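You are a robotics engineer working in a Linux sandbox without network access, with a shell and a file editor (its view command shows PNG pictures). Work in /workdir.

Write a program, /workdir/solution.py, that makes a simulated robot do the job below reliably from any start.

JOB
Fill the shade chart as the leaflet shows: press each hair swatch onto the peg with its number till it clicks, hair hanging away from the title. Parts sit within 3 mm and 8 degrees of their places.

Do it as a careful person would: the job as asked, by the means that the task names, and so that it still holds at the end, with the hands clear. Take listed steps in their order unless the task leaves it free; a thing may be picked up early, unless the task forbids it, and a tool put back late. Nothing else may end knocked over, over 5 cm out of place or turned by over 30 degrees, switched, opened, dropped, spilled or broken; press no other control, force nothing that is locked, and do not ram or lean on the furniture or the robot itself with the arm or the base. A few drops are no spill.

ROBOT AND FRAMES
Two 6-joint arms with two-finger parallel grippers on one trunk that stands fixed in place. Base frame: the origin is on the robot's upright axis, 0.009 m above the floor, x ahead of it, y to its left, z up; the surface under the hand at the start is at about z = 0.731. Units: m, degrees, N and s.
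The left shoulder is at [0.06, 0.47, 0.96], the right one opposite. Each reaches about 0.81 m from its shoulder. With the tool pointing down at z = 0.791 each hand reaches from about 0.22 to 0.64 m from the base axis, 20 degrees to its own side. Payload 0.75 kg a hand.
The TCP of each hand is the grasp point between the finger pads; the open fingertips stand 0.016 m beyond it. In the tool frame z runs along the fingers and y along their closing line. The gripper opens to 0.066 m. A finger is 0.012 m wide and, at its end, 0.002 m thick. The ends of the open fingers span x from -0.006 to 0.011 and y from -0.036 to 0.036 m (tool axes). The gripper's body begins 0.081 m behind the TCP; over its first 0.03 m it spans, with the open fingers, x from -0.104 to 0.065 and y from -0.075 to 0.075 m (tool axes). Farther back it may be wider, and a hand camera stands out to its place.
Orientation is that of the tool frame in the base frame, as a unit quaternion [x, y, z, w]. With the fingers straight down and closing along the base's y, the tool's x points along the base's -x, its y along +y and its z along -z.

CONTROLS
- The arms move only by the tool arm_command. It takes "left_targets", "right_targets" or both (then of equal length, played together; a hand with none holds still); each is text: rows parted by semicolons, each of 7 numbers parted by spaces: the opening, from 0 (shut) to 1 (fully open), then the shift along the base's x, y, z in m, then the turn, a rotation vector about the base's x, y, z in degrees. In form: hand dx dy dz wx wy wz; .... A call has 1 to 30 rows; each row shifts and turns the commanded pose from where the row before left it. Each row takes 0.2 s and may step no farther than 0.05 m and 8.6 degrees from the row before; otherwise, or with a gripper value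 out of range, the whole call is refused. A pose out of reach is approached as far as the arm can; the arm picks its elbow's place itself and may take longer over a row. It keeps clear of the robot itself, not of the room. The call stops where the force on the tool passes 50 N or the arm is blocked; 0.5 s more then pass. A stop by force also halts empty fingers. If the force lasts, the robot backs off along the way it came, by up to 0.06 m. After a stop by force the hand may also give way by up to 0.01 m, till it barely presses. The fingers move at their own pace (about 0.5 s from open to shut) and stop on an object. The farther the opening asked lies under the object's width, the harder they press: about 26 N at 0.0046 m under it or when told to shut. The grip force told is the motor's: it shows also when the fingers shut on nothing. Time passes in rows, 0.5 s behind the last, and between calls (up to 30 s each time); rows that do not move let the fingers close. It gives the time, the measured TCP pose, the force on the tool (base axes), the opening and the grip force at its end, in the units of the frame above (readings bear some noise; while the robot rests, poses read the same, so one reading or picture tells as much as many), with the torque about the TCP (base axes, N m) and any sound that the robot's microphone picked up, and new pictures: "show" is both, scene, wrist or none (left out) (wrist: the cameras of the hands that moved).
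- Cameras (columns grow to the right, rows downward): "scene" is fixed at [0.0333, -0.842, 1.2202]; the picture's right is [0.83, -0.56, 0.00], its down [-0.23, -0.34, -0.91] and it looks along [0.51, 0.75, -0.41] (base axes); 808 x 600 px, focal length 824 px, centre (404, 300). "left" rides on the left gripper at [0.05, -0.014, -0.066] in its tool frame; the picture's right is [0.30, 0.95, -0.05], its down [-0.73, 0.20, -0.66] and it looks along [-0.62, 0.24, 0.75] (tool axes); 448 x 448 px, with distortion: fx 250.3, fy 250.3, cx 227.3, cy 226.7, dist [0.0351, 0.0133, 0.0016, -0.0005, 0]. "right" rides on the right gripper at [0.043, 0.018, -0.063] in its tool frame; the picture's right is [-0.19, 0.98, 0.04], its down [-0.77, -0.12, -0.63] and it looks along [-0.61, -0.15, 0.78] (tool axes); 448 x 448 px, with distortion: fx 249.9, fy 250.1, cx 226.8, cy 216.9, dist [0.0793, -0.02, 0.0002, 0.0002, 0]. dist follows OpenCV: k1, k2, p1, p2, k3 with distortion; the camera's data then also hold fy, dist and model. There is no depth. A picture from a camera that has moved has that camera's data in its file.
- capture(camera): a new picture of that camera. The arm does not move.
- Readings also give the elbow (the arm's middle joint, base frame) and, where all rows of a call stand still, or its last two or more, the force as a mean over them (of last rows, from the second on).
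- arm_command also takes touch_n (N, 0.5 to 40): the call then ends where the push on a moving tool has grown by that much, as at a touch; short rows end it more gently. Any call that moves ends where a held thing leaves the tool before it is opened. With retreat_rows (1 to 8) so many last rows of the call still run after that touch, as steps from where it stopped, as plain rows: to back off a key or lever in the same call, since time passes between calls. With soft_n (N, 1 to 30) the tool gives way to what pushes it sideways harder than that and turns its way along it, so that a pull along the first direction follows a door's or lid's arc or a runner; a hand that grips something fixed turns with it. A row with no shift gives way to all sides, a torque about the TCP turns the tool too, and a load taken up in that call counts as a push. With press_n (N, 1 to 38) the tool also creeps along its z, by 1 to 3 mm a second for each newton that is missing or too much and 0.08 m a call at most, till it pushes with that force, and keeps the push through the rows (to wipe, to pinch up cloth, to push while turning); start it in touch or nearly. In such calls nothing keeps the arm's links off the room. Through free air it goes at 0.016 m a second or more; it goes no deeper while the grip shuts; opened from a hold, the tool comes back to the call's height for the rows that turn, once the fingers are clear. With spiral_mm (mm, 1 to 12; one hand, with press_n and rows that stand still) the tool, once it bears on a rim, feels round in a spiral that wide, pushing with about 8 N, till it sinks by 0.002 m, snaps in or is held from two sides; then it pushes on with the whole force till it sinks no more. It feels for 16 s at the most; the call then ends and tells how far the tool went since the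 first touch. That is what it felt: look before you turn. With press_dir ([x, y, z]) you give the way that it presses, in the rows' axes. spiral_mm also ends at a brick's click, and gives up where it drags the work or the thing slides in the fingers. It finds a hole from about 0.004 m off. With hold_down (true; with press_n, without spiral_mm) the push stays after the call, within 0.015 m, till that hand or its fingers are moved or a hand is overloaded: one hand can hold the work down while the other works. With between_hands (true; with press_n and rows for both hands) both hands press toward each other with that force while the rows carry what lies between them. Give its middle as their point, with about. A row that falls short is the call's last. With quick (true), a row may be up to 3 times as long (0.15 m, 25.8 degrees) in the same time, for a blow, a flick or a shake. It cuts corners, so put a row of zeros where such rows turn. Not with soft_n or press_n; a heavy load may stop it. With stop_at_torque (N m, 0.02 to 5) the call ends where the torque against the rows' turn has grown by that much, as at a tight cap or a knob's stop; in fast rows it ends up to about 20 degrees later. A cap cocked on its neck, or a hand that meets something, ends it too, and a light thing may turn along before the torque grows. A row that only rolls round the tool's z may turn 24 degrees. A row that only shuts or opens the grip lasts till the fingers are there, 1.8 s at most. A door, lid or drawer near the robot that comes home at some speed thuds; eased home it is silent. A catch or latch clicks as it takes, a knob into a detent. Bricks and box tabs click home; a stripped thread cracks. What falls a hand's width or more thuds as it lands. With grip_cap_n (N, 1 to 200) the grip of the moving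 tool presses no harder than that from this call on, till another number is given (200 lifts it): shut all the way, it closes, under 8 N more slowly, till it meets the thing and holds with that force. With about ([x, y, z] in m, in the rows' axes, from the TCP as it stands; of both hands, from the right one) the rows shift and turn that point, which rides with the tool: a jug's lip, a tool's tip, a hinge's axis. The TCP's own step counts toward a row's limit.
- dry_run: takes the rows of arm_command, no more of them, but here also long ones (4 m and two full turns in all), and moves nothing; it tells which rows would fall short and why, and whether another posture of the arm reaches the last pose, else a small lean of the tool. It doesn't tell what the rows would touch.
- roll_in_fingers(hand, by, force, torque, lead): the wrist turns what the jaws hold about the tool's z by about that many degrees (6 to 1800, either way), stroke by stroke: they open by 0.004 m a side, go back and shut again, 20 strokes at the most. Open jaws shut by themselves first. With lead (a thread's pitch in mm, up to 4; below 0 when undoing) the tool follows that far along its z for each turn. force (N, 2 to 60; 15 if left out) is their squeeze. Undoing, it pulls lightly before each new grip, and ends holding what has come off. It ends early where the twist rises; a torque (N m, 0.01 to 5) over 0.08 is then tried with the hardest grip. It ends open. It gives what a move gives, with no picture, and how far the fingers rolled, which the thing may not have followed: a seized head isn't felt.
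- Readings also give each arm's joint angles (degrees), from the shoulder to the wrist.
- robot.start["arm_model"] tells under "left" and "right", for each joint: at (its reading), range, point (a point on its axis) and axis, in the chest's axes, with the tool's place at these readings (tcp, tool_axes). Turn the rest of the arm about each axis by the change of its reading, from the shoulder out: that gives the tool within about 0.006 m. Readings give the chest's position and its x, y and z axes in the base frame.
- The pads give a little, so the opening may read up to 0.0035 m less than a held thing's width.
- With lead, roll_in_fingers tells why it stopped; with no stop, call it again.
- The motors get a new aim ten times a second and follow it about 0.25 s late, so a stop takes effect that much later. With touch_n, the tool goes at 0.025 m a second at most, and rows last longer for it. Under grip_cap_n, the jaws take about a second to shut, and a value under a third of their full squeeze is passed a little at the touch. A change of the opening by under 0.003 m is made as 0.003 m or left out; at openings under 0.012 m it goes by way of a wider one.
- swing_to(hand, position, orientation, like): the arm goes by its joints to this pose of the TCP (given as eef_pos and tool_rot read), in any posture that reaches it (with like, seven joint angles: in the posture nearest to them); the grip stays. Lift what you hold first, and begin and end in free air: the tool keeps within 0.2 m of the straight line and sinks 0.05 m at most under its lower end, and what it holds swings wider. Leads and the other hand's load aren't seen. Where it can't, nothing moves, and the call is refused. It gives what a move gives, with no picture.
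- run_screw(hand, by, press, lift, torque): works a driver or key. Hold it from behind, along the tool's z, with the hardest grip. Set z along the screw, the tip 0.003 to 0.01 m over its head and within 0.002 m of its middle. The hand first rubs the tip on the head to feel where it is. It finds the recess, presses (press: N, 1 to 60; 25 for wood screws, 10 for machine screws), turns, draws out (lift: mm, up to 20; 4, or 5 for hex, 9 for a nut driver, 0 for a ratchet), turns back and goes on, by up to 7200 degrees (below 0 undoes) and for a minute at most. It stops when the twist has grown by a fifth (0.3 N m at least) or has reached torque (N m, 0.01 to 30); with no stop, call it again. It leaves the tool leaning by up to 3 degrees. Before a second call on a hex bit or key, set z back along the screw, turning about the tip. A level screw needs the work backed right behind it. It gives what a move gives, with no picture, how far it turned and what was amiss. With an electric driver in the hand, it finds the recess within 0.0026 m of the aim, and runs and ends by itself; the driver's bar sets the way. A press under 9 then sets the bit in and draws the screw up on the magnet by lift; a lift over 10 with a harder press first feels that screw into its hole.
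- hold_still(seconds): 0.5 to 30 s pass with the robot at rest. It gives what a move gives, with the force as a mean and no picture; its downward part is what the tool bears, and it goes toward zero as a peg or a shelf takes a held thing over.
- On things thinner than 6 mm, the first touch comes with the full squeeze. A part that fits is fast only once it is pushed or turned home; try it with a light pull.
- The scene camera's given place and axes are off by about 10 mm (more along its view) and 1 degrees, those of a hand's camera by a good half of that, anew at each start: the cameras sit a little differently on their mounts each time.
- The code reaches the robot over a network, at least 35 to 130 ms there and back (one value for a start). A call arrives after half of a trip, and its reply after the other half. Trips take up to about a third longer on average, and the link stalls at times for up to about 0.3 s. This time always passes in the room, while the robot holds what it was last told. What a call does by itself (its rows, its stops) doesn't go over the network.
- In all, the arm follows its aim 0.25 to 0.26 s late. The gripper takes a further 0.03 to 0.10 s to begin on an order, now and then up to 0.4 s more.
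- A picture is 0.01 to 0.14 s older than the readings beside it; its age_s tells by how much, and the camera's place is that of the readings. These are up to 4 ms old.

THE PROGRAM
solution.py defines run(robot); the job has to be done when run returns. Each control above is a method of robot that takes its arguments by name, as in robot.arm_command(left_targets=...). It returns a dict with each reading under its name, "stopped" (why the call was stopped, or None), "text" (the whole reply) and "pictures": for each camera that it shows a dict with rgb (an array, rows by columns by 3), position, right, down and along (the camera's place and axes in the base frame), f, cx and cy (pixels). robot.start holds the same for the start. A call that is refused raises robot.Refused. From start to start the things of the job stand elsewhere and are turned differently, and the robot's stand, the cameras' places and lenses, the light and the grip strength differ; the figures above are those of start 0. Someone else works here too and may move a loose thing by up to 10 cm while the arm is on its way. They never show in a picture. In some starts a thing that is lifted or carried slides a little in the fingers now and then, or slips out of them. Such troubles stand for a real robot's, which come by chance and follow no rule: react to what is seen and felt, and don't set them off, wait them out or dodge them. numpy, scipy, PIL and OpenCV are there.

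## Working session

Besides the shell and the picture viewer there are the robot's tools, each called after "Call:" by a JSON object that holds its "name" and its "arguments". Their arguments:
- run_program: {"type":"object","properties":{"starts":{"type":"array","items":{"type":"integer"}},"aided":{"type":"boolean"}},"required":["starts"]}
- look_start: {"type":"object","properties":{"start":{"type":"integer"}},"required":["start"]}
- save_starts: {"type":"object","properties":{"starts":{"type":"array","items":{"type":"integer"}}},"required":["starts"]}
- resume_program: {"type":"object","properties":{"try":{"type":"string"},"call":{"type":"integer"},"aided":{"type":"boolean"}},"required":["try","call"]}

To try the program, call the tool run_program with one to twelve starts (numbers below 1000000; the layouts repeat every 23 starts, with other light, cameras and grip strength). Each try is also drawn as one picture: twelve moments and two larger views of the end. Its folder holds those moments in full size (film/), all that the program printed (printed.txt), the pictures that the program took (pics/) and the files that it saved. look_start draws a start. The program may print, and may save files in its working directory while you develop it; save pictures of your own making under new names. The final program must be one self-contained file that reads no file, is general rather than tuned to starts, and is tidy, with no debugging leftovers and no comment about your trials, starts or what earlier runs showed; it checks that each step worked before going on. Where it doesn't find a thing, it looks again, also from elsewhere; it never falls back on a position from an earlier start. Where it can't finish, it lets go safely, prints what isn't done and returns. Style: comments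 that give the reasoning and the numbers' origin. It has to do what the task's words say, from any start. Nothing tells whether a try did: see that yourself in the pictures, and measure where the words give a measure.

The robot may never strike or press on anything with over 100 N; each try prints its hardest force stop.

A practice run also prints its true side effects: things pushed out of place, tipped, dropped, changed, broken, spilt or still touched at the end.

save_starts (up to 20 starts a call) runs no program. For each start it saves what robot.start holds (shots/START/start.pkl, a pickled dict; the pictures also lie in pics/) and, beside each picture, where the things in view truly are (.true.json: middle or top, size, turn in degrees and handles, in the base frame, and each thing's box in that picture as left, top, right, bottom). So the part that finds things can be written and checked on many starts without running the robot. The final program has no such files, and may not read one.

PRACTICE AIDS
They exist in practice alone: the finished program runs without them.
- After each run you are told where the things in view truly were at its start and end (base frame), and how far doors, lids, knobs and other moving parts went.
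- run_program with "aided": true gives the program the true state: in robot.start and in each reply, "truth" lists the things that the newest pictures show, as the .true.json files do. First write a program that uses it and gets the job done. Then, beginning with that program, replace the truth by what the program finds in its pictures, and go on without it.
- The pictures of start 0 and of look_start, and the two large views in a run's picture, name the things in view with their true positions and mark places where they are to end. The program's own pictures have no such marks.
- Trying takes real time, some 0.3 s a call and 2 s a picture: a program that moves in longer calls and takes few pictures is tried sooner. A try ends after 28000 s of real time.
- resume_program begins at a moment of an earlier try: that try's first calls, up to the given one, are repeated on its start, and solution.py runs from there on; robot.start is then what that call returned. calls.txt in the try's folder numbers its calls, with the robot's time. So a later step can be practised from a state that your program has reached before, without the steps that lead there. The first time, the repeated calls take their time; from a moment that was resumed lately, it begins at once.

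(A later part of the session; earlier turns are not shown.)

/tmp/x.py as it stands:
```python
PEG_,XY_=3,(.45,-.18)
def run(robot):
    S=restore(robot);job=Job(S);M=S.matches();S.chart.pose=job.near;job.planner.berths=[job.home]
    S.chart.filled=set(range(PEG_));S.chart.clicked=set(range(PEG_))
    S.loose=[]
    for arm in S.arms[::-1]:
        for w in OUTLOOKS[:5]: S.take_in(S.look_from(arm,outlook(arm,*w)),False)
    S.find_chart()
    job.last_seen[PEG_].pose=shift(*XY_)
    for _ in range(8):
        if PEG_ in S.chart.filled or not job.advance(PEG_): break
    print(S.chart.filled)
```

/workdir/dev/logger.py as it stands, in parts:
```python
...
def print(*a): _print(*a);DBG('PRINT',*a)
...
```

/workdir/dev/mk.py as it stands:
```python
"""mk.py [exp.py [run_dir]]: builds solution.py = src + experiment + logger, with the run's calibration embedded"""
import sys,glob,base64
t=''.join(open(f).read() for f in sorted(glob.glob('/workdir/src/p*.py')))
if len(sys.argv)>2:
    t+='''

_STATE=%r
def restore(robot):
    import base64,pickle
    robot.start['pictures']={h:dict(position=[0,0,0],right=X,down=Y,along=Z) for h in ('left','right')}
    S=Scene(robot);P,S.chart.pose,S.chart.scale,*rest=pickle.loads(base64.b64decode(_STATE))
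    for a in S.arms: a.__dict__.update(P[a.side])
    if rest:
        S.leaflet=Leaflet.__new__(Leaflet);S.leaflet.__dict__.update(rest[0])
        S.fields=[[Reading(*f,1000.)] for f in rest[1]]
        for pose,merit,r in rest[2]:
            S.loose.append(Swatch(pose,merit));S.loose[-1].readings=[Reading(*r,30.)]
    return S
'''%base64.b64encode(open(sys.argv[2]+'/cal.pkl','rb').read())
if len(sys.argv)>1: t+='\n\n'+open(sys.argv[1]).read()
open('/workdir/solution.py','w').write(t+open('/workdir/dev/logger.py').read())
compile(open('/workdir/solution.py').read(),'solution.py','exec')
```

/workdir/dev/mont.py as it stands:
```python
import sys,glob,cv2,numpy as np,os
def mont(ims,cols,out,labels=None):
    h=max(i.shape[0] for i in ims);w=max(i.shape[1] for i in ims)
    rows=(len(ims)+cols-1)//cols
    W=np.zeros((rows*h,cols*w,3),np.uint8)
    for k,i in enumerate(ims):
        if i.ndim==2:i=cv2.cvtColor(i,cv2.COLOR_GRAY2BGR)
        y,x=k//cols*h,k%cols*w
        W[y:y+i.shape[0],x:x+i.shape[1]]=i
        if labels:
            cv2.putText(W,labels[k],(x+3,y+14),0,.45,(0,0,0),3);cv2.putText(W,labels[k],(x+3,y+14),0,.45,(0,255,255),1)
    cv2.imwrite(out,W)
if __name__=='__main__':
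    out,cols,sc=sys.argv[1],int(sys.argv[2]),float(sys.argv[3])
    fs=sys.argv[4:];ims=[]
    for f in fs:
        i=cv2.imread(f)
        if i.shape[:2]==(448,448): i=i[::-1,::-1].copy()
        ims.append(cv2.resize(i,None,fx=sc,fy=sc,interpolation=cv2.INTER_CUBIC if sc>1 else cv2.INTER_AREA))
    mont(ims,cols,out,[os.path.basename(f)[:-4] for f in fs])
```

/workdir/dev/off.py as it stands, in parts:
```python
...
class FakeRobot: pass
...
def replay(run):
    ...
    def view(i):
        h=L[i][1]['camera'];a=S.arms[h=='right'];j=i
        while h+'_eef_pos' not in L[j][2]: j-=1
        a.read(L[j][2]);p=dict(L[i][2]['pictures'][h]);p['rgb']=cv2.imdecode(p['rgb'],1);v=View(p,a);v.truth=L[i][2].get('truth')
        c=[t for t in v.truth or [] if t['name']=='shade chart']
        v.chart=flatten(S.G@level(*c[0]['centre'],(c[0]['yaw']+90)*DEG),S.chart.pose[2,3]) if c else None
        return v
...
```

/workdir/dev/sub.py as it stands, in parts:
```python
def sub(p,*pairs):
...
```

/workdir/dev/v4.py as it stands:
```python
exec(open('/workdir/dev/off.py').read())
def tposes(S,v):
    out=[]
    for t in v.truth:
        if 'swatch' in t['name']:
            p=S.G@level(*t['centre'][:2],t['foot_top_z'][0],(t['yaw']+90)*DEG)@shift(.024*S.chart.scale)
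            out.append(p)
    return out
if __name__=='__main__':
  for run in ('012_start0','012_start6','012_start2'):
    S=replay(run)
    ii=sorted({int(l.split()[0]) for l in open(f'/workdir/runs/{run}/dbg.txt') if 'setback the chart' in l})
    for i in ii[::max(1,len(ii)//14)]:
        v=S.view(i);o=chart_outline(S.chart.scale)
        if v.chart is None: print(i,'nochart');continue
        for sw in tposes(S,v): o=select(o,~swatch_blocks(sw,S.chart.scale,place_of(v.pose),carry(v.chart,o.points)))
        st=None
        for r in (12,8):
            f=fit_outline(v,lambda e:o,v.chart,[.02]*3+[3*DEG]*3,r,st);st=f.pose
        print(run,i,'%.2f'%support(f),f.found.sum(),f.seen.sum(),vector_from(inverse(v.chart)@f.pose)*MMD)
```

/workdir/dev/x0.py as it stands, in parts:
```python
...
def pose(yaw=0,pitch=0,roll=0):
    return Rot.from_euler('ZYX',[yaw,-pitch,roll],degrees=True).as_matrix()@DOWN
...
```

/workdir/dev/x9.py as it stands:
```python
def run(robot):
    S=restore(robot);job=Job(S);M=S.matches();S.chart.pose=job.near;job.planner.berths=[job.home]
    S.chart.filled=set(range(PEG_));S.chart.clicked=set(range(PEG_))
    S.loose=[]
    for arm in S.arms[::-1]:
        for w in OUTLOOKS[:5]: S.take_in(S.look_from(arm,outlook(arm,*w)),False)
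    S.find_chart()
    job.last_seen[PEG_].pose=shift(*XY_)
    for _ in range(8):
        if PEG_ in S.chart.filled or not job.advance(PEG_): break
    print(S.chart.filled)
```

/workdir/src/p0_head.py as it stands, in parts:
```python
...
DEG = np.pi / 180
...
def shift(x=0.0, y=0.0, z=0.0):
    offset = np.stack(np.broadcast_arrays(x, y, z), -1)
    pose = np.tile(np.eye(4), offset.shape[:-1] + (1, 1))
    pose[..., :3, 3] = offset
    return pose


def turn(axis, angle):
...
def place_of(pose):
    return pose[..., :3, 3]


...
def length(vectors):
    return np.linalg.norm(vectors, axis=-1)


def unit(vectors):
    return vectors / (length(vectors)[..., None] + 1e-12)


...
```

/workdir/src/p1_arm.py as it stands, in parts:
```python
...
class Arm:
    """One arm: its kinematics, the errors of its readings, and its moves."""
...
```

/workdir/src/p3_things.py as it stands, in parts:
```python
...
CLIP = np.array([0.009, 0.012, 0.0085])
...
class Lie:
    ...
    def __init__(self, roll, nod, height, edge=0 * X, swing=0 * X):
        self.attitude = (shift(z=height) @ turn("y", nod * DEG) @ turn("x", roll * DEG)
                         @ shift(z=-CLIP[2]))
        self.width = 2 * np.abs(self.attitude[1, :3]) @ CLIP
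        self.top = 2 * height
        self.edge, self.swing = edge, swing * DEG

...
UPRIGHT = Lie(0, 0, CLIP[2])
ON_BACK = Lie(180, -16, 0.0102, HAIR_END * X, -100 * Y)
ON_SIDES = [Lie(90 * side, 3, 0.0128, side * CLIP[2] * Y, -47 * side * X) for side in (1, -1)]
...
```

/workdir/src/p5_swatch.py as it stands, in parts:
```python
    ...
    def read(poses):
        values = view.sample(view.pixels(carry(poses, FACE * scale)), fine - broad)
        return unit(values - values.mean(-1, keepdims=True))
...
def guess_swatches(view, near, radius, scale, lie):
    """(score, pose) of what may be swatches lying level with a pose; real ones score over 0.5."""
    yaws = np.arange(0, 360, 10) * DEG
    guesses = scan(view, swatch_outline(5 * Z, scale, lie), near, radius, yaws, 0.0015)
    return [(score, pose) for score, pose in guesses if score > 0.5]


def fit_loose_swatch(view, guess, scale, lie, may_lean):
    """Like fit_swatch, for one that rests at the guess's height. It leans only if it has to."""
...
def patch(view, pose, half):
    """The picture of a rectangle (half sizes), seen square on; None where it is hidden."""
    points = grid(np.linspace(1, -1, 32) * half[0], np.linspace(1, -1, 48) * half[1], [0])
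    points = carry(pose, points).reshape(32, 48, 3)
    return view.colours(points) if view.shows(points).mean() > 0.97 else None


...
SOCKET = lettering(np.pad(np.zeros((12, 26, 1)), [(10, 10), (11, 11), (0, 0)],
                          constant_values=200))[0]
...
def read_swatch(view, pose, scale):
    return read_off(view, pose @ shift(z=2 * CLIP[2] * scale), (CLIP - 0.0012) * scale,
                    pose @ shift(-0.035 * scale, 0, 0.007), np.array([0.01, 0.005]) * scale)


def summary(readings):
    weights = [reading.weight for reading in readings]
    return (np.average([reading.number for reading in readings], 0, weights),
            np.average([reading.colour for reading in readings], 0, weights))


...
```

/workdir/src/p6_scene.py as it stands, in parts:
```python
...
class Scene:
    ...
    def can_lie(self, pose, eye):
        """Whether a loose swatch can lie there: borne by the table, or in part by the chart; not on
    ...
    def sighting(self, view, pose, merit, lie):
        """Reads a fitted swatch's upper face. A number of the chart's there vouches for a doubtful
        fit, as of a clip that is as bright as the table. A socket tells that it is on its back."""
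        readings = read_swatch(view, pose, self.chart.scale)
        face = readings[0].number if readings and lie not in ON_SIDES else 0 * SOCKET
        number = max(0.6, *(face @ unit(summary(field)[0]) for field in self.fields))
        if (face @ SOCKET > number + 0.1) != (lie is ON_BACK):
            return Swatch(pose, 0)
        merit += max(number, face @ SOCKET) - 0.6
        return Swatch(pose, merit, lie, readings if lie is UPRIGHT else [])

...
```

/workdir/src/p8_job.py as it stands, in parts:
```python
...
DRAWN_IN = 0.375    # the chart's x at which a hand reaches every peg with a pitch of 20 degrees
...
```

Call:
{"name": "resume_program", "arguments": {"try": "027_start75", "call": 254, "aided": true}}

```text
start 75: the program ran to its end; ended at 709 s after 95 calls; force stops 0; side effects: none; picture: runs/029_start75/film.png
truly, at the start (base frame, m): hair swatch middle [0.532, -0.349, 0.741], turned 79.0 degrees; hair swatch middle [0.55, 0.308, 0.741], turned -115.0 degrees; hair swatch middle [0.549, -0.196, 0.741], turned -78.0 degrees; hair swatch middle [0.445, -0.219, 0.741], turned -145.0 degrees; hair swatch middle [0.361, -0.287, 0.741], turned 61.0 degrees; hair swatch middle [0.625, 0.258, 0.741], turned -111.0 degrees; hair swatch middle [0.496, 0.373, 0.741], turned -79.0 degrees; hair swatch middle [0.695, -0.202, 0.741], turned -144.0 degrees; hair swatch middle [0.428, 0.241, 0.741], turned -74.0 degrees; hair swatch middle [0.426, 0.304, 0.741], turned -69.0 degrees; hair swatch middle [0.538, 0.247, 0.741], turned -80.0 degrees; hair swatch middle [0.644, -0.283, 0.741], turned -118.0 degrees; shade chart middle [0.545, 0.015, 0.744], turned -87.0 degrees
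truly, at the end (base frame, m): hair swatch middle [0.431, 0.146, 0.758], turned -87.0 degrees; hair swatch middle [0.436, 0.069, 0.758], turned -85.0 degrees; hair swatch middle [0.441, -0.006, 0.758], turned -86.0 degrees; hair swatch middle [0.462, -0.488, 0.736], turned 119.0 degrees; hair swatch middle [0.361, -0.287, 0.741], turned 61.0 degrees; hair swatch middle [0.625, 0.258, 0.741], turned -111.0 degrees; hair swatch middle [0.496, 0.373, 0.741], turned -79.0 degrees; hair swatch middle [0.695, -0.202, 0.741], turned -144.0 degrees; hair swatch middle [0.428, 0.241, 0.741], turned -74.0 degrees; hair swatch middle [0.426, 0.304, 0.741], turned -69.0 degrees; hair swatch middle [0.538, 0.247, 0.741], turned -80.0 degrees; hair swatch middle [0.644, -0.283, 0.741], turned -118.0 degrees
{0, 1, 2}
```

```bash
cd /workdir && cat runs/029_start75/dbg.txt | cut -c1-200 | grep -v 'approach\|settle'; cat dev/v8.py dev/v9.py
```

```text
23 497s    chart [ 3.3  0.4 -0.1 -0.   0.1  0.7]
23 497s PLAN 3 R(180,-5) <340 -275 733 151d> None
26 504s    inspect 1.59 [ 0.1  0.1  0.   0.   0.  -0.4]
26 504s SETBACK 3 seen closely, the swatch bears another number
36 538s    chart [-0.1  0.6  0.2  0.2  0.2  0.2]
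36 538s PLAN 3 R(0,-30) <454 -185 733 -21d> <515 -280 733 90d> tip [  -0. -100.   -0.]
38 541s SETBACK 3 the swatch is not where it was
42 556s    chart [-0.2 -1.2  0.7 -0.1  0.3  0.1]
42 556s PLAN 3 R(0,-30) <454 -186 733 -21d> <515 -280 733 90d> tip [  -0. -100.   -0.]
44 559s SETBACK 3 the swatch is not where it was
50 582s    chart [-0.3  0.2  1.  -0.1  0.5  0. ]
50 582s PLAN 3 R(180,0) <454 -185 733 -21d> <445 -480 733 -120d> carry [  -0. -100.   -0.]
52 588s SETBACK 3 the swatch is not where it was
62 627s    chart [ 0.7  0.6 -0.2  0.1  0.3 -0.2]
62 627s PLAN 3 R(0,10) <453 -185 733 -22d> <480 -480 733 30d> carry [  -0. -100.   -0.]
64 630s    inspect 1.42 [ 1.3  0.1  0.   0.   0.  -0.1]
67 636s    grip 0 24.1
72 646s    grip 37.1 37.1
73 648s PLAN 3 R(0,-30) <481 -479 733 30d> <515 -280 733 90d> tip [  -0. -100.   -0.]
75 651s SETBACK 3 the swatch is not where it was
82 672s    chart [-0.   0.1 -0.   0.3 -0.   0.1]
82 672s PLAN 3 R(0,-30) <482 -479 733 29d> <515 -280 733 90d> tip [  -0. -100.   -0.]
85 679s SETBACK 3 the swatch is not where it was
92 699s    chart [-0.   0.2 -0.1  0.3 -0.   0. ]
92 699s PLAN 3 R(180,0) <482 -479 733 29d> <445 -480 733 -120d> carry [  -0. -100.   -0.]
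95 709s SETBACK 3 the swatch is not where it was
95 709s PRINT {0, 1, 2}
import sys,pickle,cv2,numpy as np
sys.path.insert(0,'/workdir/dev')
from mont import mont
L=pickle.load(open(sys.argv[1]+'/log.pkl','rb'));ims=[];lab=[]
for a in sys.argv[2:]:
    lo,hi=map(int,(a+'-'+a).split('-')[:2])
    for i in range(lo,hi+1):
        if L[i][0]=='capture':
            p=list(L[i][2]['pictures'].values())[0];ims.append(cv2.imdecode(p['rgb'],1)[::-1,::-1,::-1].copy());lab.append(str(i))
mont(ims,4,'/workdir/v/m.png',lab)
"""v9.py run:call[,call] ... -> montage"""
import sys,pickle,cv2,numpy as np
sys.path.insert(0,'/workdir/dev')
from mont import mont
ims=[];lab=[]
for a in sys.argv[1:]:
    r,cs=a.split(':');L=pickle.load(open(f'/workdir/runs/{r}/log.pkl','rb'))
    for i in map(int,cs.split(',')):
        while L[i][0]!='capture': i+=1
        p=list(L[i][2]['pictures'].values())[0];ims.append(cv2.imdecode(p['rgb'],1)[::-1,::-1,::-1].copy());lab.append(f'{r[4:]}:{i}')
mont(ims,4,'/workdir/v/m.png',lab)
```

View /workdir/runs/029_start75/film.png

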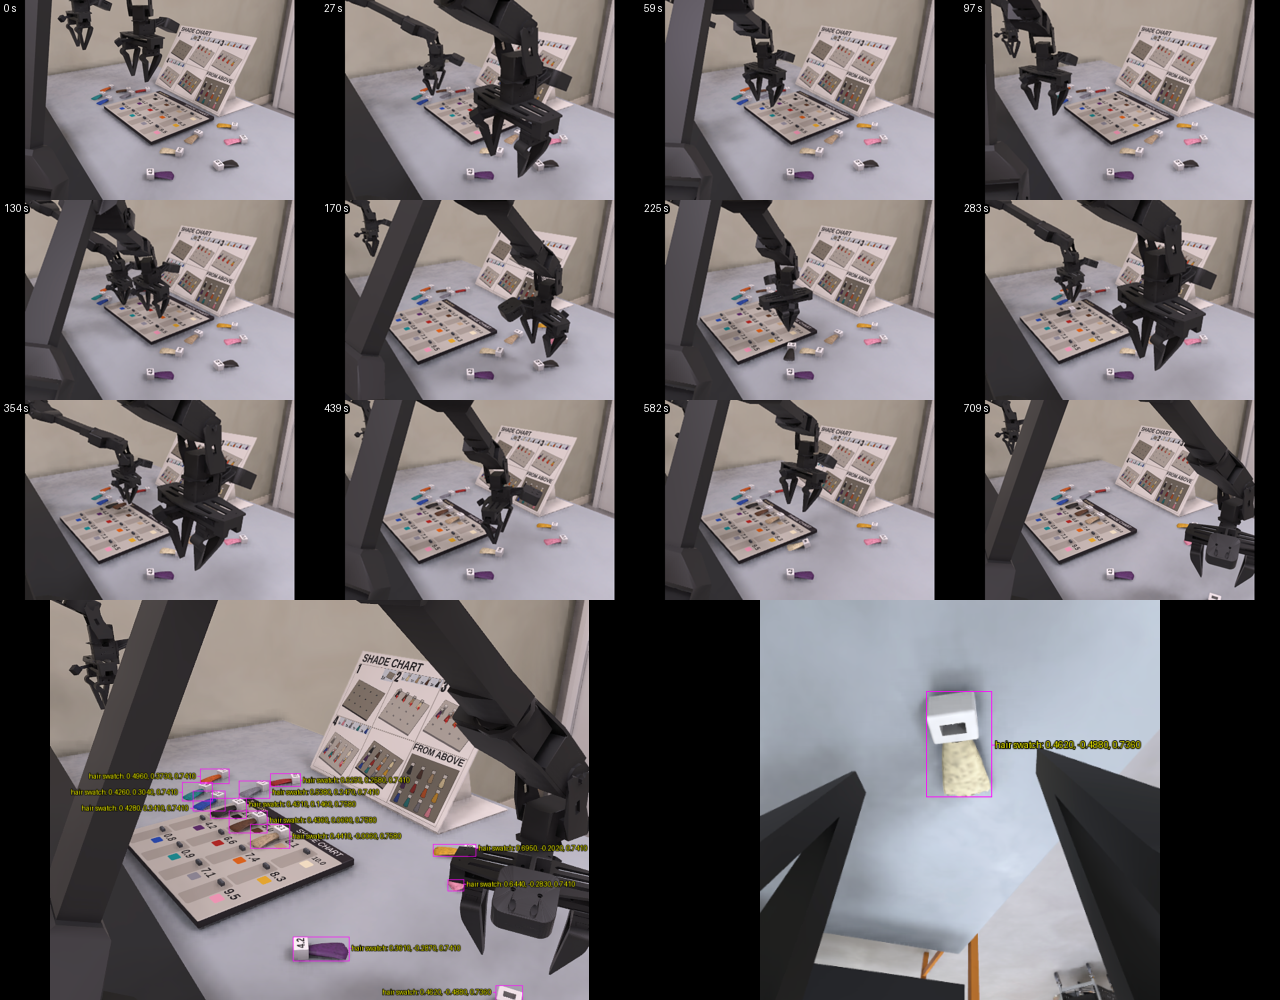

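```bash
cd /workdir && cat dev/off.py dev/r3.py dev/r2.py; python3 dev/v9.py 029_start75:38,44,52,64,75,85,95,73
```

```text
import sys,pickle,glob,json,time,os
sys.path.insert(0,'/workdir/dev')
from mont import mont
for f in sorted(glob.glob('/workdir/src/p*.py')): exec(compile(open(f).read(),f,'exec'))
np.set_printoptions(precision=2,suppress=True,linewidth=220)
class FakeRobot: pass
def load(run):
    L=pickle.load(open(f'{run}/log.pkl','rb'))
    for n,k,d in L:
        for p in (d.get('pictures') or {}).values(): p['rgb']=cv2.imdecode(p['rgb'],1)
    return L
def survey(s):
    L=load(f'/workdir/runs/006_start{s}');r=FakeRobot();r.start=L[0][2]
    arms={h:Arm(r,h) for h in ('left','right')};V=[]
    for n,k,d in L[1:]:
        if n=='capture':
            V.append(View(d['pictures'][k['camera']],arms[k['camera']]));V[-1].truth=d['truth']
        else:
            for a in arms.values(): a.read(d)
    return arms,V,r.start['truth'],L
STARTS=[1,2,3,4,5,6,7,8,9,10,11,23]
def calibrated(s):
    arms,V,truth,L=survey(s);P,pose,scale=pickle.load(open('/workdir/dev/cal.pkl','rb'))[s]
    for h,a in arms.items(): a.__dict__.update(P[h])
    for v in V: v.locate()
    chart=Chart();chart.pose,chart.scale=pose,scale
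    return arms,V,chart,truth,L
MMD=np.r_[[1000]*3,[1/DEG]*3]
def replay(run):
    run=glob.glob(f'/workdir/runs/{run}')[0]
    L=pickle.load(open(f'{run}/log.pkl','rb'));r=FakeRobot();r.start=L[0][2];S=Scene(r)
    P,S.chart.pose,S.chart.scale,*rest=pickle.load(open(f'{run}/cal.pkl','rb'))
    for a in S.arms: a.__dict__.update(P[a.side])
    S.leaflet=Leaflet.__new__(Leaflet);S.leaflet.__dict__.update(rest[0]);S.fields=[[Reading(*f,1000.)] for f in rest[1]]
    S.log=L;S.caps=[i for i,x in enumerate(L) if x[0]=='capture' and x[1]['camera']!='scene']
    if 'truth' in r.start:
        c=[t for t in r.start['truth'] if t['name']=='shade chart'][0]
        S.G=S.chart.pose@inverse(level(*c['centre'][:2],c['foot_top_z'][0]+.016*S.chart.scale,(c['yaw']+90)*DEG))
    def view(i):
        h=L[i][1]['camera'];a=S.arms[h=='right'];j=i
        while h+'_eef_pos' not in L[j][2]: j-=1
        a.read(L[j][2]);p=dict(L[i][2]['pictures'][h]);p['rgb']=cv2.imdecode(p['rgb'],1);v=View(p,a);v.truth=L[i][2].get('truth')
        c=[t for t in v.truth or [] if t['name']=='shade chart']
        v.chart=flatten(S.G@level(*c[0]['centre'],(c[0]['yaw']+90)*DEG),S.chart.pose[2,3]) if c else None
        return v
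    S.view=view
    return S
def draw(v,fits=(),k=1):
    im=cv2.resize(v.picture['rgb'][...,::-1].astype(np.uint8),None,fx=k,fy=k,interpolation=cv2.INTER_CUBIC)
    for f in fits:
        for u,s,g in zip(v.pixels(carry(f.pose,f.outline.points)),f.seen,f.found):
            cv2.circle(im,tuple(((u+.5)*k-.5).round().astype(int).tolist()),1,(0,255,0) if g else (0,0,255) if s else (255,128,0),-1)
    return im[::-1,::-1].copy()
"""detection of overturned ones; planning"""
exec(open('/workdir/dev/v4.py').read().split("if __name")[0])
LS=[UPRIGHT,ON_BACK,*ON_SIDES]
for run,lo,hi,xy in (('027_start72',118,180,(.395,-.22)),('027_start75',398,470,(.435,-.25)),('027_start77',206,242,(.55,-.34))):
    S=replay(run);sc=S.chart.scale
    for i in S.caps:
        if not lo<=i<=hi: continue
        v=S.view(i);c=np.r_[xy,S.chart.table+.01]
        if v.chart is not None: S.chart.pose=v.chart
        if not v.shows(c[None]).all() or length(c-place_of(v.pose))>.36 or v.width<.06: continue
        t=time.time();F=S.sightings(v,c,.03,True)
        print(run,i,'%.2f'%length(c-place_of(v.pose)),[(LS.index(f.lie),round(float(f.merit),2),round(yaw_of(f.pose)/DEG)) for f in F],'%.1fs'%(time.time()-t))
exec(open('/workdir/dev/v4.py').read().split("if __name")[0])
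im=np.full((32,48,3),200.,np.float32);im[10:22,11:37]=60;SOCK=unit(lettering(cv2.GaussianBlur(im,(0,0),1.5))[0])
LIE=Lie(180,-16,.0102)
for run,lo,hi in (('027_start75',255,660),('027_start77',206,610)):
    S=replay(run);sc=S.chart.scale;N=unit(np.array([summary(f)[0] for f in S.fields]));R=[]
    for i in S.caps:
        if not lo<=i<=hi: continue
        v=S.view(i)
        if v.width<.06: continue
        for t in v.truth:
            if 'swatch' not in t['name']: continue
            c=carry(S.G,np.array([t['centre']]))[0];d=length(c-place_of(v.pose));h=c[2]-S.chart.table
            if d>.36 or h>.011: continue
            over=h<.0055
            p=level(*c[:2],S.chart.table,(t['yaw']+(-90 if over else 90))*DEG)@shift(.024*sc)
            if not v.shows(spine(p,sc)+.01*Z).all(): continue
            p1,m1=fit_swatch(v,p,sc);p2,m2=fit_swatch(v,p,sc,lie=LIE);r=read_swatch(v,p1,sc)
            if r and m1: R.append([over,d,m1,m2,(N@r[0].number).max(),SOCK@r[0].number,length(r[0].number)])
    R=np.array(R)
    for o in (1,0):
        for a,b in ((0,.17),(.17,.25),(.25,.36)):
            r=R[(R[:,0]==o)&(R[:,1]>a)&(R[:,1]<=b)]
            if len(r): print(run,o,b,len(r),*[np.percentile(r[:,k],[0,10,50,90,100]) for k in (2,3,4,5)],np.percentile(r[:,4]-r[:,5],[0,100]))
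```

View /workdir/v/m.png

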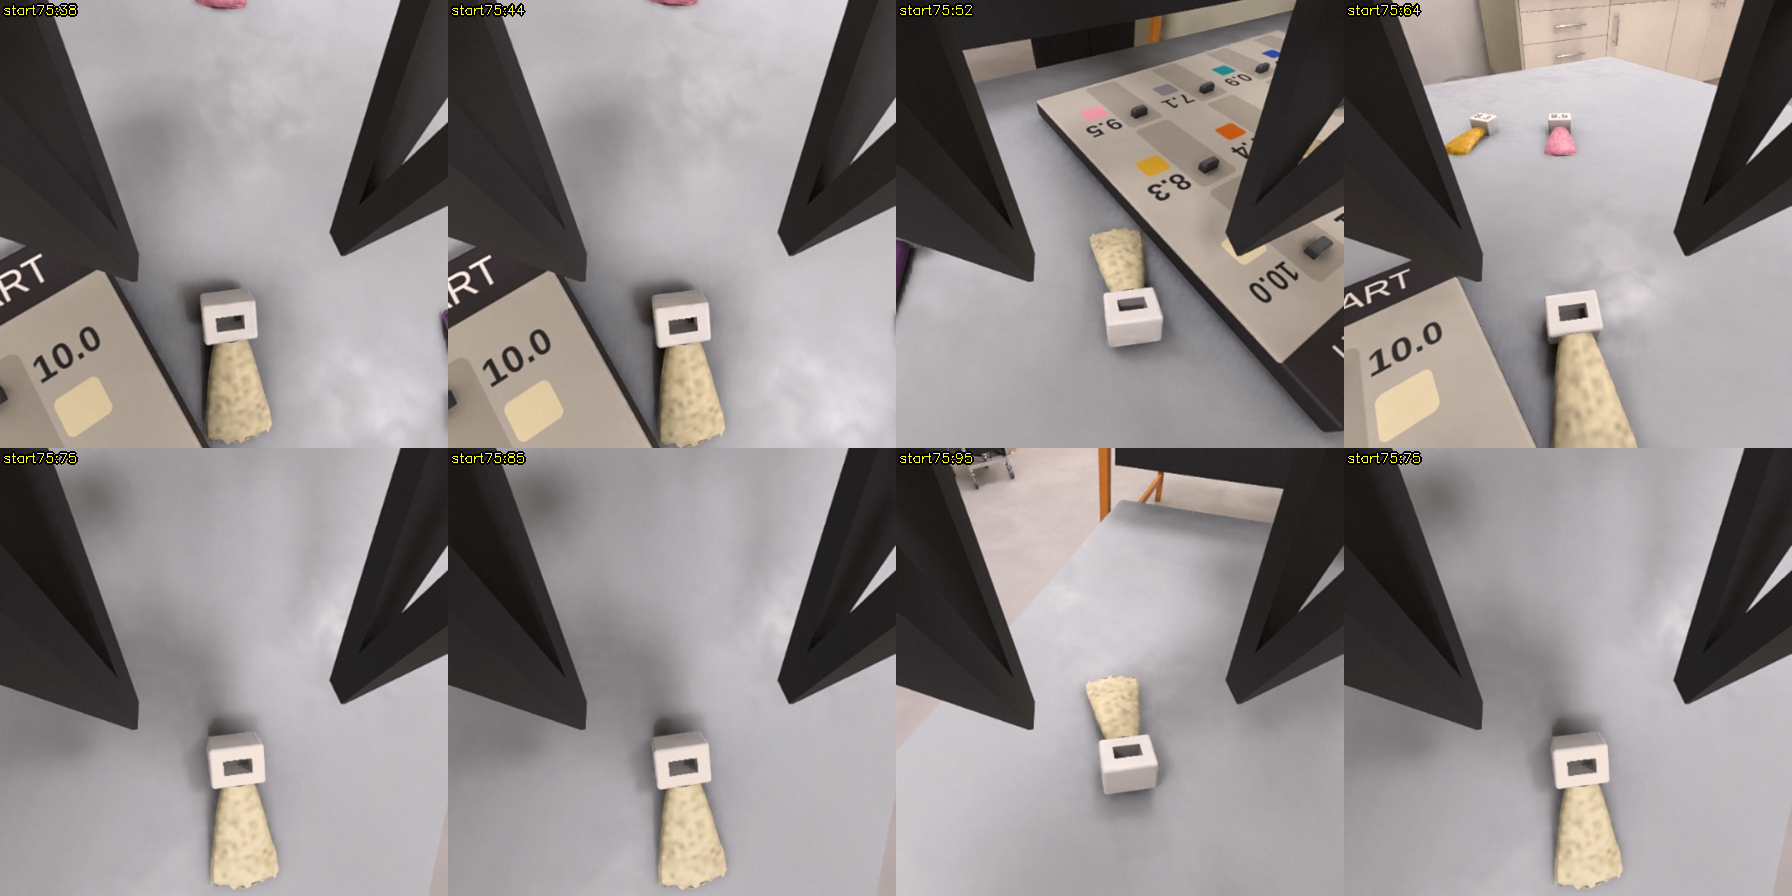

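```bash
cd /workdir && cp runs/027_start75/cal.pkl runs/029_start75/ && head -5 dev/v4.py && cat > dev/r4.py <<'E'
exec(open('/workdir/dev/v4.py').read().split("if __name")[0])
LS=[UPRIGHT,ON_BACK,*ON_SIDES]
_Arm=Arm.__init__
def _i(self,robot,side):
    if not robot.start.get('pictures') or side not in robot.start['pictures']: robot.start['pictures']={h:dict(position=[0,0,0],right=X,down=Y,along=Z) for h in ('left','right')}
    _Arm(self,robot,side)
Arm.__init__=_i
S=replay('029_start75');sc=S.chart.scale;S.chart.pose=shift(DRAWN_IN-S.chart.pose[0,3])@S.chart.pose
N=unit(np.array([summary(f)[0] for f in S.fields]));ims=[]
for i,xy in [(i,(.454,-.185)) for i in (38,44,52,64)]+[(i,(.482,-.479)) for i in (75,85,95)]:
    v=S.view(i)
    for k,lie in enumerate(LS):
        for score,g in guess_swatches(v,shift(*xy,S.chart.table),.025,sc,lie)[:1]:
            p,m=fit_loose_swatch(v,g,sc,lie,False);r=read_swatch(v,p,sc)
            print(i,k,round(float(score),2),round(m,2),S.can_lie(g,place_of(v.pose)),r and np.array([r[0].number@SOCKET,(N@r[0].number).max(),length(r[0].number)]),round(float(S.sighting(v,p,m+score/2,lie).merit),2))
            if k==1: ims.append(cv2.resize(patch(v,p@shift(z=2*CLIP[2]*sc),(CLIP-.0012)*sc)[...,::-1].astype(np.uint8),None,fx=6,fy=6))
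mont(ims,4,'/workdir/v/m.png',['']*len(ims))
E
python3 dev/r4.py
```

```text
exec(open('/workdir/dev/off.py').read())
def tposes(S,v):
    out=[]
    for t in v.truth:
        if 'swatch' in t['name']:
38 0 0.87 0.64 True [0.5  0.43 1.  ] 1.08
38 1 0.75 0.95 True [0.15 0.27 1.  ] 0.0
38 2 0.55 0.38 True [0.3  0.61 1.  ] 0.65
38 3 0.53 0.34 True [0.25 0.59 1.  ] 0.61
44 0 0.86 0.63 True [0.49 0.42 1.  ] 1.06
44 1 0.75 0.9 True [0.15 0.28 1.  ] 0.0
44 2 0.56 0.32 True [0.11 0.3  1.  ] 0.6
44 3 0.54 0.31 True [0.12 0.29 0.97] 0.59
52 0 0.78 0.66 True [0.74 0.47 1.  ] 0.0
52 1 0.77 0.89 True [0.42 0.41 1.  ] 0.0
52 2 0.52 0.29 True [0.12 0.25 0.54] 0.55
52 3 0.57 0.37 True [0.03 0.1  0.42] 0.66
64 0 0.82 0.77 True [0.87 0.63 1.  ] 0.0
64 1 0.77 0.76 True [0.87 0.63 1.  ] 1.42
64 2 0.51 0.4 True [] 0.66
75 0 0.87 0.71 True [0.5  0.43 1.  ] 1.14
75 1 0.76 0.92 True [0.2  0.31 1.  ] 0.0
75 2 0.6 0.33 True [0.22 0.5  1.  ] 0.63
85 0 0.86 0.65 True [0.49 0.43 1.  ] 1.09
85 1 0.78 0.92 True [0.22 0.33 1.  ] 0.0
85 2 0.59 0.32 True [0.22 0.5  1.  ] 0.62
95 0 0.77 0.7 True [0.35 0.37 1.  ] 1.09
95 1 0.79 0.91 True [0.16 0.28 1.  ] 0.0
95 2 0.5 0.34 True [0.28 0.3  1.  ] 0.59
```

View /workdir/v/m.png

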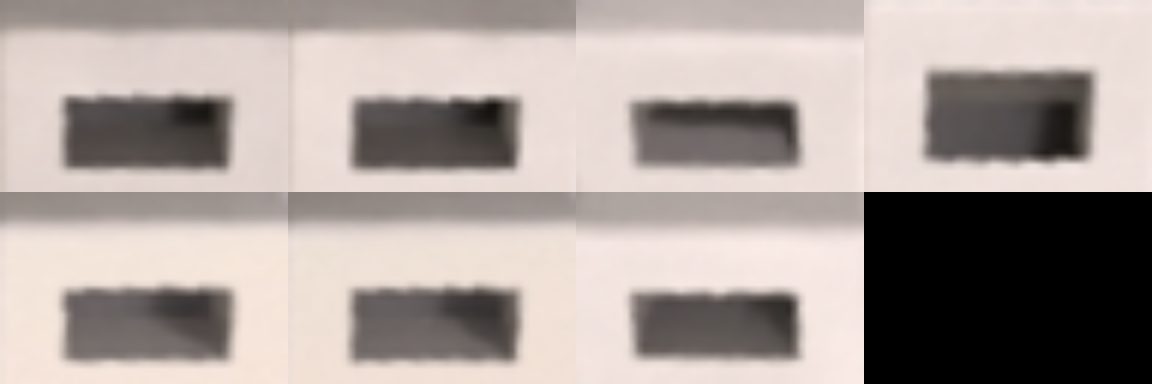

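```bash
cd /workdir && cat dev/sub.py && python3 - <<'E'
exec(open('/workdir/dev/sub.py').read())
sub('p3_things.py','''        self.attitude = (shift(z=height) @ turn("y", nod * DEG) @ turn("x", roll * DEG)
                         @ shift(z=-CLIP[2]))
''','''        middle = shift(z=height) @ turn("y", nod * DEG)
        self.attitude = middle @ turn("x", roll * DEG) @ shift(z=-CLIP[2])
        self.unrolled = middle @ shift(z=-CLIP[2])
''')
sub('p6_scene.py','readings = read_swatch(view, pose, self.chart.scale)','readings = read_swatch(view, pose @ lie.unrolled, self.chart.scale)')
E
sed -i 's/r=read_swatch(v,p,sc)/r=read_swatch(v,p@lie.unrolled,sc)/' dev/r4.py; python3 dev/r4.py | grep ' [01] '; python3 dev/r3.py
```

```text
def sub(p,*pairs):
    p='/workdir/src/'+p;t=open(p).read()
    for a,b in zip(pairs[::2],pairs[1::2]):
        if isinstance(a,tuple):
            i=t.index(a[0]);j=t.index(a[1],i) if a[1] else len(t);t=t[:i]+b+t[j:];continue
        assert t.count(a)==1,(p,a,t.count(a))
        t=t.replace(a,b)
    open(p,'w').write(t)
38 0 0.87 0.64 True [0.5  0.43 1.  ] 1.08
38 1 0.75 0.95 True [0.93 0.62 1.  ] 1.65
44 0 0.86 0.63 True [0.49 0.42 1.  ] 1.06
44 1 0.75 0.9 True [0.94 0.63 1.  ] 1.62
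52 0 0.78 0.66 True [0.74 0.47 1.  ] 0.0
52 1 0.77 0.89 True [0.8  0.49 1.  ] 1.48
64 0 0.82 0.77 True [0.87 0.63 1.  ] 0.0
64 1 0.77 0.76 True [0.88 0.64 1.  ] 1.43
75 0 0.87 0.71 True [0.5  0.43 1.  ] 1.14
75 1 0.76 0.92 True [0.88 0.53 1.  ] 1.58
85 0 0.86 0.65 True [0.49 0.43 1.  ] 1.09
85 1 0.78 0.92 True [0.87 0.56 1.  ] 1.59
95 0 0.77 0.7 True [0.35 0.37 1.  ] 1.09
95 1 0.79 0.91 True [0.93 0.65 1.  ] 1.63
027_start72 123 0.22 [(3, 1.29, -57)] 1.3s
027_start72 125 0.22 [(3, 1.28, -57)] 1.2s
027_start72 127 0.26 [(3, 1.26, -56)] 0.9s
027_start72 129 0.23 [(3, 1.34, -56), (2, 1.2, -53)] 0.9s
027_start72 131 0.21 [] 0.8s
027_start72 137 0.32 [] 0.8s
027_start72 143 0.25 [] 0.8s
027_start75 419 0.22 [] 0.9s
027_start75 431 0.23 [] 0.9s
027_start75 464 0.14 [(1, 1.56, -1)] 1.3s
027_start77 207 0.23 [(1, 1.53, -49)] 1.2s
027_start77 209 0.23 [(1, 1.54, -49)] 1.2s
027_start77 213 0.14 [(1, 1.51, -48)] 1.2s
027_start77 215 0.25 [(1, 1.63, -49)] 1.2s
027_start77 217 0.23 [(1, 1.54, -49)] 1.2s
027_start77 219 0.23 [(1, 1.52, -49)] 1.3s
027_start77 223 0.15 [(1, 1.41, -48)] 1.2s
027_start77 225 0.25 [(1, 1.63, -48)] 1.2s
027_start77 227 0.23 [(1, 1.56, -49)] 1.2s
027_start77 229 0.23 [(1, 1.57, -49)] 1.3s
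027_start77 233 0.15 [(1, 1.59, -48)] 1.2s
027_start77 235 0.25 [(1, 1.63, -48)] 1.3s
027_start77 237 0.25 [(1, 1.63, -48)] 1.3s
027_start77 241 0.14 [(1, 1.65, -49)] 1.3s
```

```bash
cd /workdir && grep -n unrolled src/*.py && (echo "PEG_,XY_=3,(.45,-.18)"; cat dev/x9.py) > /tmp/x.py; python3 dev/mk.py /tmp/x.py runs/027_start75
```

```text
src/p3_things.py:30:        self.unrolled = middle @ shift(z=-CLIP[2])
src/p6_scene.py:159:        readings = read_swatch(view, pose @ lie.unrolled, self.chart.scale)
```

Call:
{"name": "resume_program", "arguments": {"try": "027_start75", "call": 254, "aided": true}}

```text
start 75: the program ran to its end; ended at 621 s after 76 calls; force stops 0; side effects: none; picture: runs/030_start75/film.png
truly, at the start (base frame, m): hair swatch middle [0.532, -0.349, 0.741], turned 79.0 degrees; hair swatch middle [0.55, 0.308, 0.741], turned -115.0 degrees; hair swatch middle [0.549, -0.196, 0.741], turned -78.0 degrees; hair swatch middle [0.445, -0.219, 0.741], turned -145.0 degrees; hair swatch middle [0.361, -0.287, 0.741], turned 61.0 degrees; hair swatch middle [0.625, 0.258, 0.741], turned -111.0 degrees; hair swatch middle [0.496, 0.373, 0.741], turned -79.0 degrees; hair swatch middle [0.695, -0.202, 0.741], turned -144.0 degrees; hair swatch middle [0.428, 0.241, 0.741], turned -74.0 degrees; hair swatch middle [0.426, 0.304, 0.741], turned -69.0 degrees; hair swatch middle [0.538, 0.247, 0.741], turned -80.0 degrees; hair swatch middle [0.644, -0.283, 0.741], turned -118.0 degrees; shade chart middle [0.545, 0.015, 0.744], turned -87.0 degrees
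truly, at the end (base frame, m): hair swatch middle [0.431, 0.146, 0.758], turned -87.0 degrees; hair swatch middle [0.436, 0.069, 0.758], turned -85.0 degrees; hair swatch middle [0.44, -0.007, 0.758], turned -86.0 degrees; hair swatch middle [0.445, -0.083, 0.758], turned -86.0 degrees; hair swatch middle [0.361, -0.287, 0.741], turned 61.0 degrees; hair swatch middle [0.625, 0.258, 0.741], turned -111.0 degrees; hair swatch middle [0.496, 0.373, 0.741], turned -79.0 degrees; hair swatch middle [0.695, -0.202, 0.741], turned -144.0 degrees; hair swatch middle [0.428, 0.241, 0.741], turned -74.0 degrees; hair swatch middle [0.426, 0.304, 0.741], turned -69.0 degrees; hair swatch middle [0.538, 0.247, 0.741], turned -80.0 degrees; hair swatch middle [0.644, -0.283, 0.741], turned -118.0 degrees; shade chart middle [0.376, 0.015, 0.744], turned -86.0 degrees; chart leaflet middle [0.827, 0.087, 0.872], turned -90.0 degrees
{0, 1, 2, 3}
```

```bash
cd /workdir && cat runs/030_start75/dbg.txt | cut -c1-200 | grep -v 'approach\|settle'; (echo "PEG_,XY_=2,(.56,-.34)"; cat dev/x9.py) > /tmp/x.py; python3 dev/mk.py /tmp/x.py runs/027_start77
```

```text
23 497s    chart [ 3.6  0.7 -0.4  0.1  0.1  0.9]
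23 497s PLAN 3 R(180,-5) <340 -275 733 151d> None
26 503s    inspect 1.61 [ 0.5  0.3  0.   0.   0.  -0.5]
26 503s SETBACK 3 seen closely, the swatch bears another number
36 538s    chart [-0.3  0.2 -0.   0.1  0.3 -0. ]
36 538s PLAN 3 R(0,-30) <454 -185 733 -22d> <515 -280 733 90d> tip [  -0. -100.   -0.]
38 542s    inspect 1.65 [ 1.  -0.4  0.   0.   0.  -0.1]
42 549s    grip 0 24.1
46 562s    grip 37.1 37.1
50 572s PLAN 3 R(0,5) <535 -327 733 -76d> None
52 580s    inspect 1.72 [-0.4  0.3  0.   0.   0.  -0.1]
55 586s    grip 0 24.1
58 591s    in_hand 0.958 [-0.1 -0.1  0.5  0.1 -0.5 -0.2]
58 591s    chart [ 0.8 -0.2  0.6  0.1 -0.1 -0. ]
60 593s    in_hand 0.929 [-0.2  0.   0.1 -0.1  0.4 -0.1]
60 593s    chart [-0.4 -0.2  0.3 -0.   0.   0. ]
63 599s    pressed 8 [-0.9 -0.2  1.9  0.   0.3  0. ]
64 602s    pressed 20 [-0.9 -0.4  1.3  0.1  0.1 -0.1]
66 605s    grip 37.1 37.1
68 609s    grip 66 65.9
69 609s    chart [-0.6 -0.5  0.1 -0.  -0.1 -0.2]
69 609s    seated 0.976 [ 0.2 -0.4  0.7 -2.4 -0.6  0.8]
70 611s    grip 0 0
73 617s     ['heard: snap']
73 617s    topped 24 [ 0.1  0.6 -0.1]
75 620s    grip 66 65.8
76 620s    chart [-0.   0.1  0.1 -0.  -0.2 -0.1]
76 620s    seated 0.98 [ 0.3 -0.1  0.2 -0.5 -0.3  0.2]
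76 620s PRINT {0, 1, 2, 3}
```

Call:
{"name": "resume_program", "arguments": {"try": "027_start77", "call": 205, "aided": true}}

```text
start 77: the program ran to its end; ended at 553 s after 93 calls; force stops 0; side effects: none; picture: runs/031_start77/film.png
truly, at the start (base frame, m): hair swatch middle [0.473, 0.206, 0.745], turned -69.0 degrees; hair swatch middle [0.682, 0.286, 0.745], turned 104.0 degrees; hair swatch middle [0.596, -0.364, 0.745], turned -128.0 degrees; hair swatch middle [0.311, -0.163, 0.745], turned -98.0 degrees; hair swatch middle [0.648, 0.22, 0.745], turned -122.0 degrees; hair swatch middle [0.334, -0.296, 0.745], turned -93.0 degrees; hair swatch middle [0.562, 0.303, 0.745], turned 63.0 degrees; hair swatch middle [0.506, -0.252, 0.745], turned 81.0 degrees; hair swatch middle [0.468, -0.316, 0.745], turned 87.0 degrees; hair swatch middle [0.558, 0.187, 0.745], turned -94.0 degrees; hair swatch middle [0.59, -0.287, 0.745], turned 88.0 degrees; hair swatch middle [0.354, 0.202, 0.745], turned 89.0 degrees; shade chart middle [0.541, -0.023, 0.748], turned -96.0 degrees
truly, at the end (base frame, m): hair swatch middle [0.442, 0.098, 0.762], turned -96.0 degrees; hair swatch middle [0.434, 0.023, 0.762], turned -96.0 degrees; hair swatch middle [0.426, -0.053, 0.762], turned -96.0 degrees; hair swatch middle [0.357, -0.381, 0.745], turned -31.0 degrees; hair swatch middle [0.648, 0.22, 0.745], turned -122.0 degrees; hair swatch middle [0.334, -0.295, 0.745], turned -92.0 degrees; hair swatch middle [0.562, 0.303, 0.745], turned 63.0 degrees; hair swatch middle [0.506, -0.252, 0.745], turned 81.0 degrees; hair swatch middle [0.468, -0.316, 0.745], turned 87.0 degrees; hair swatch middle [0.558, 0.187, 0.745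], turned -94.0 degrees; hair swatch middle [0.591, -0.283, 0.745], turned 83.0 degrees; hair swatch middle [0.354, 0.202, 0.745], turned 89.0 degrees; shade chart middle [0.366, -0.021, 0.748], turned -96.0 degrees; chart leaflet middle [0.808, -0.026, 0.879], turned -95.0 degrees
{0, 1, 2}
```

```bash
cd /workdir && cat runs/031_start77/dbg.txt | cut -c1-200 | grep -v 'approach\|settle'; cat dev/x8.py; cp -r src src_bak6
```

```text
23 404s    chart [-5.2 -0.6  0.2 -0.   0.5  0.2]
26 409s PLAN 2 R(0,-30) <557 -345 739 -48d> <515 -400 739 90d> tip [  -0. -100.   -0.]
28 417s    inspect 1.65 [1.1 2.5 0.  0.  0.  0. ]
32 425s    grip 0 23.8
33 428s STOP stopped in row 4 (right hand): the held thing left the tool; the commanded pose is now the measured one
33 428s    setback stopped in row 4 (right hand): the held thing left the tool; the commanded pose is now the measured one
36 431s    grip 13 13
37 433s SETBACK 2 stopped in row 4 (right hand): the held thing left the tool; the commanded pose is now the measured one
43 446s    chart [-0.6  0.3  0.9 -0.2  0.2 -0. ]
43 446s PLAN 2 R(180,0) <563 -341 739 -39d> <410 -440 739 -120d> carry [  -0. -100.   -0.]
45 452s    inspect 1.52 [1.  0.2 0.  0.  0.  0.1]
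50 461s    grip 0 23.8
55 470s    grip 36.8 36.8
56 472s PLAN 2 R(0,-30) <412 -440 739 -120d> <515 -400 739 90d> tip [  -0. -100.   -0.]
58 480s    inspect 1.65 [-0.6  2.2  0.   0.   0.   1.9]
62 487s    grip 0 23.8
67 502s    grip 36.8 36.8
71 513s PLAN 2 R(0,5) <521 -463 739 -87d> None
73 521s    inspect 1.68 [-0.2  0.6  0.   0.   0.   0.1]
78 529s    grip 0 23.8
81 534s    in_hand 0.924 [ 0.5 -0.2  0.1  0.  -1.5 -0.7]
81 534s    chart [ 1.1 -0.   0.7  0.   0.2  0. ]
84 538s    in_hand 0.929 [-0.1  0.  -0.1 -0.   0.8  0. ]
84 538s    chart [-0.1  0.1  0.7  0.1  0.2 -0. ]
87 544s    pressed 8 [ 0.2  0.6  2.2  0.  -0.  -0.1]
88 547s     ['heard: snap']
88 547s    pressed 20 [ 0.4  0.1  1.  -0.1 -0.  -0.2]
90 550s    grip 36.8 36.8
92 553s    grip 66 65.8
93 553s    chart [-0.2 -0.1  0.2  0.1  0.1  0. ]
93 553s    seated 0.985 [ 0.  -0.   0.7 -0.   0.3  0.1]
93 553s PRINT {0, 1, 2}
# injected drops while a swatch is carried
_rng=[None]
_carry=Errand.carry_over
_drive=drive
_left=[5]
def _c(self,pose):
    global drive
    if _rng[0] is None: _rng[0]=np.random.default_rng(int(abs(self.chart.scale)*1e6))
    if _left[0] and _rng[0].random()<0.25:
        def d(paths,*a,**k):
            arm,tips=next(iter(paths.items()))
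            if arm is not self.arm or len(tips)<5: return _drive(paths,*a,**k)
            _left[0]-=1
            _drive({arm:tips[:max(1,int(len(tips)*_rng[0].random()**0.6)+1)]})
            arm.grip(arm.width+0.006);arm.grip(0)
            DBG('SETBACK injected drop',arm.tip);_N[0]-=2
            raise Setback('the held thing left the tool')
        drive=d
    try: _carry(self,pose)
    finally: drive=_drive
Errand.carry_over=_c
```

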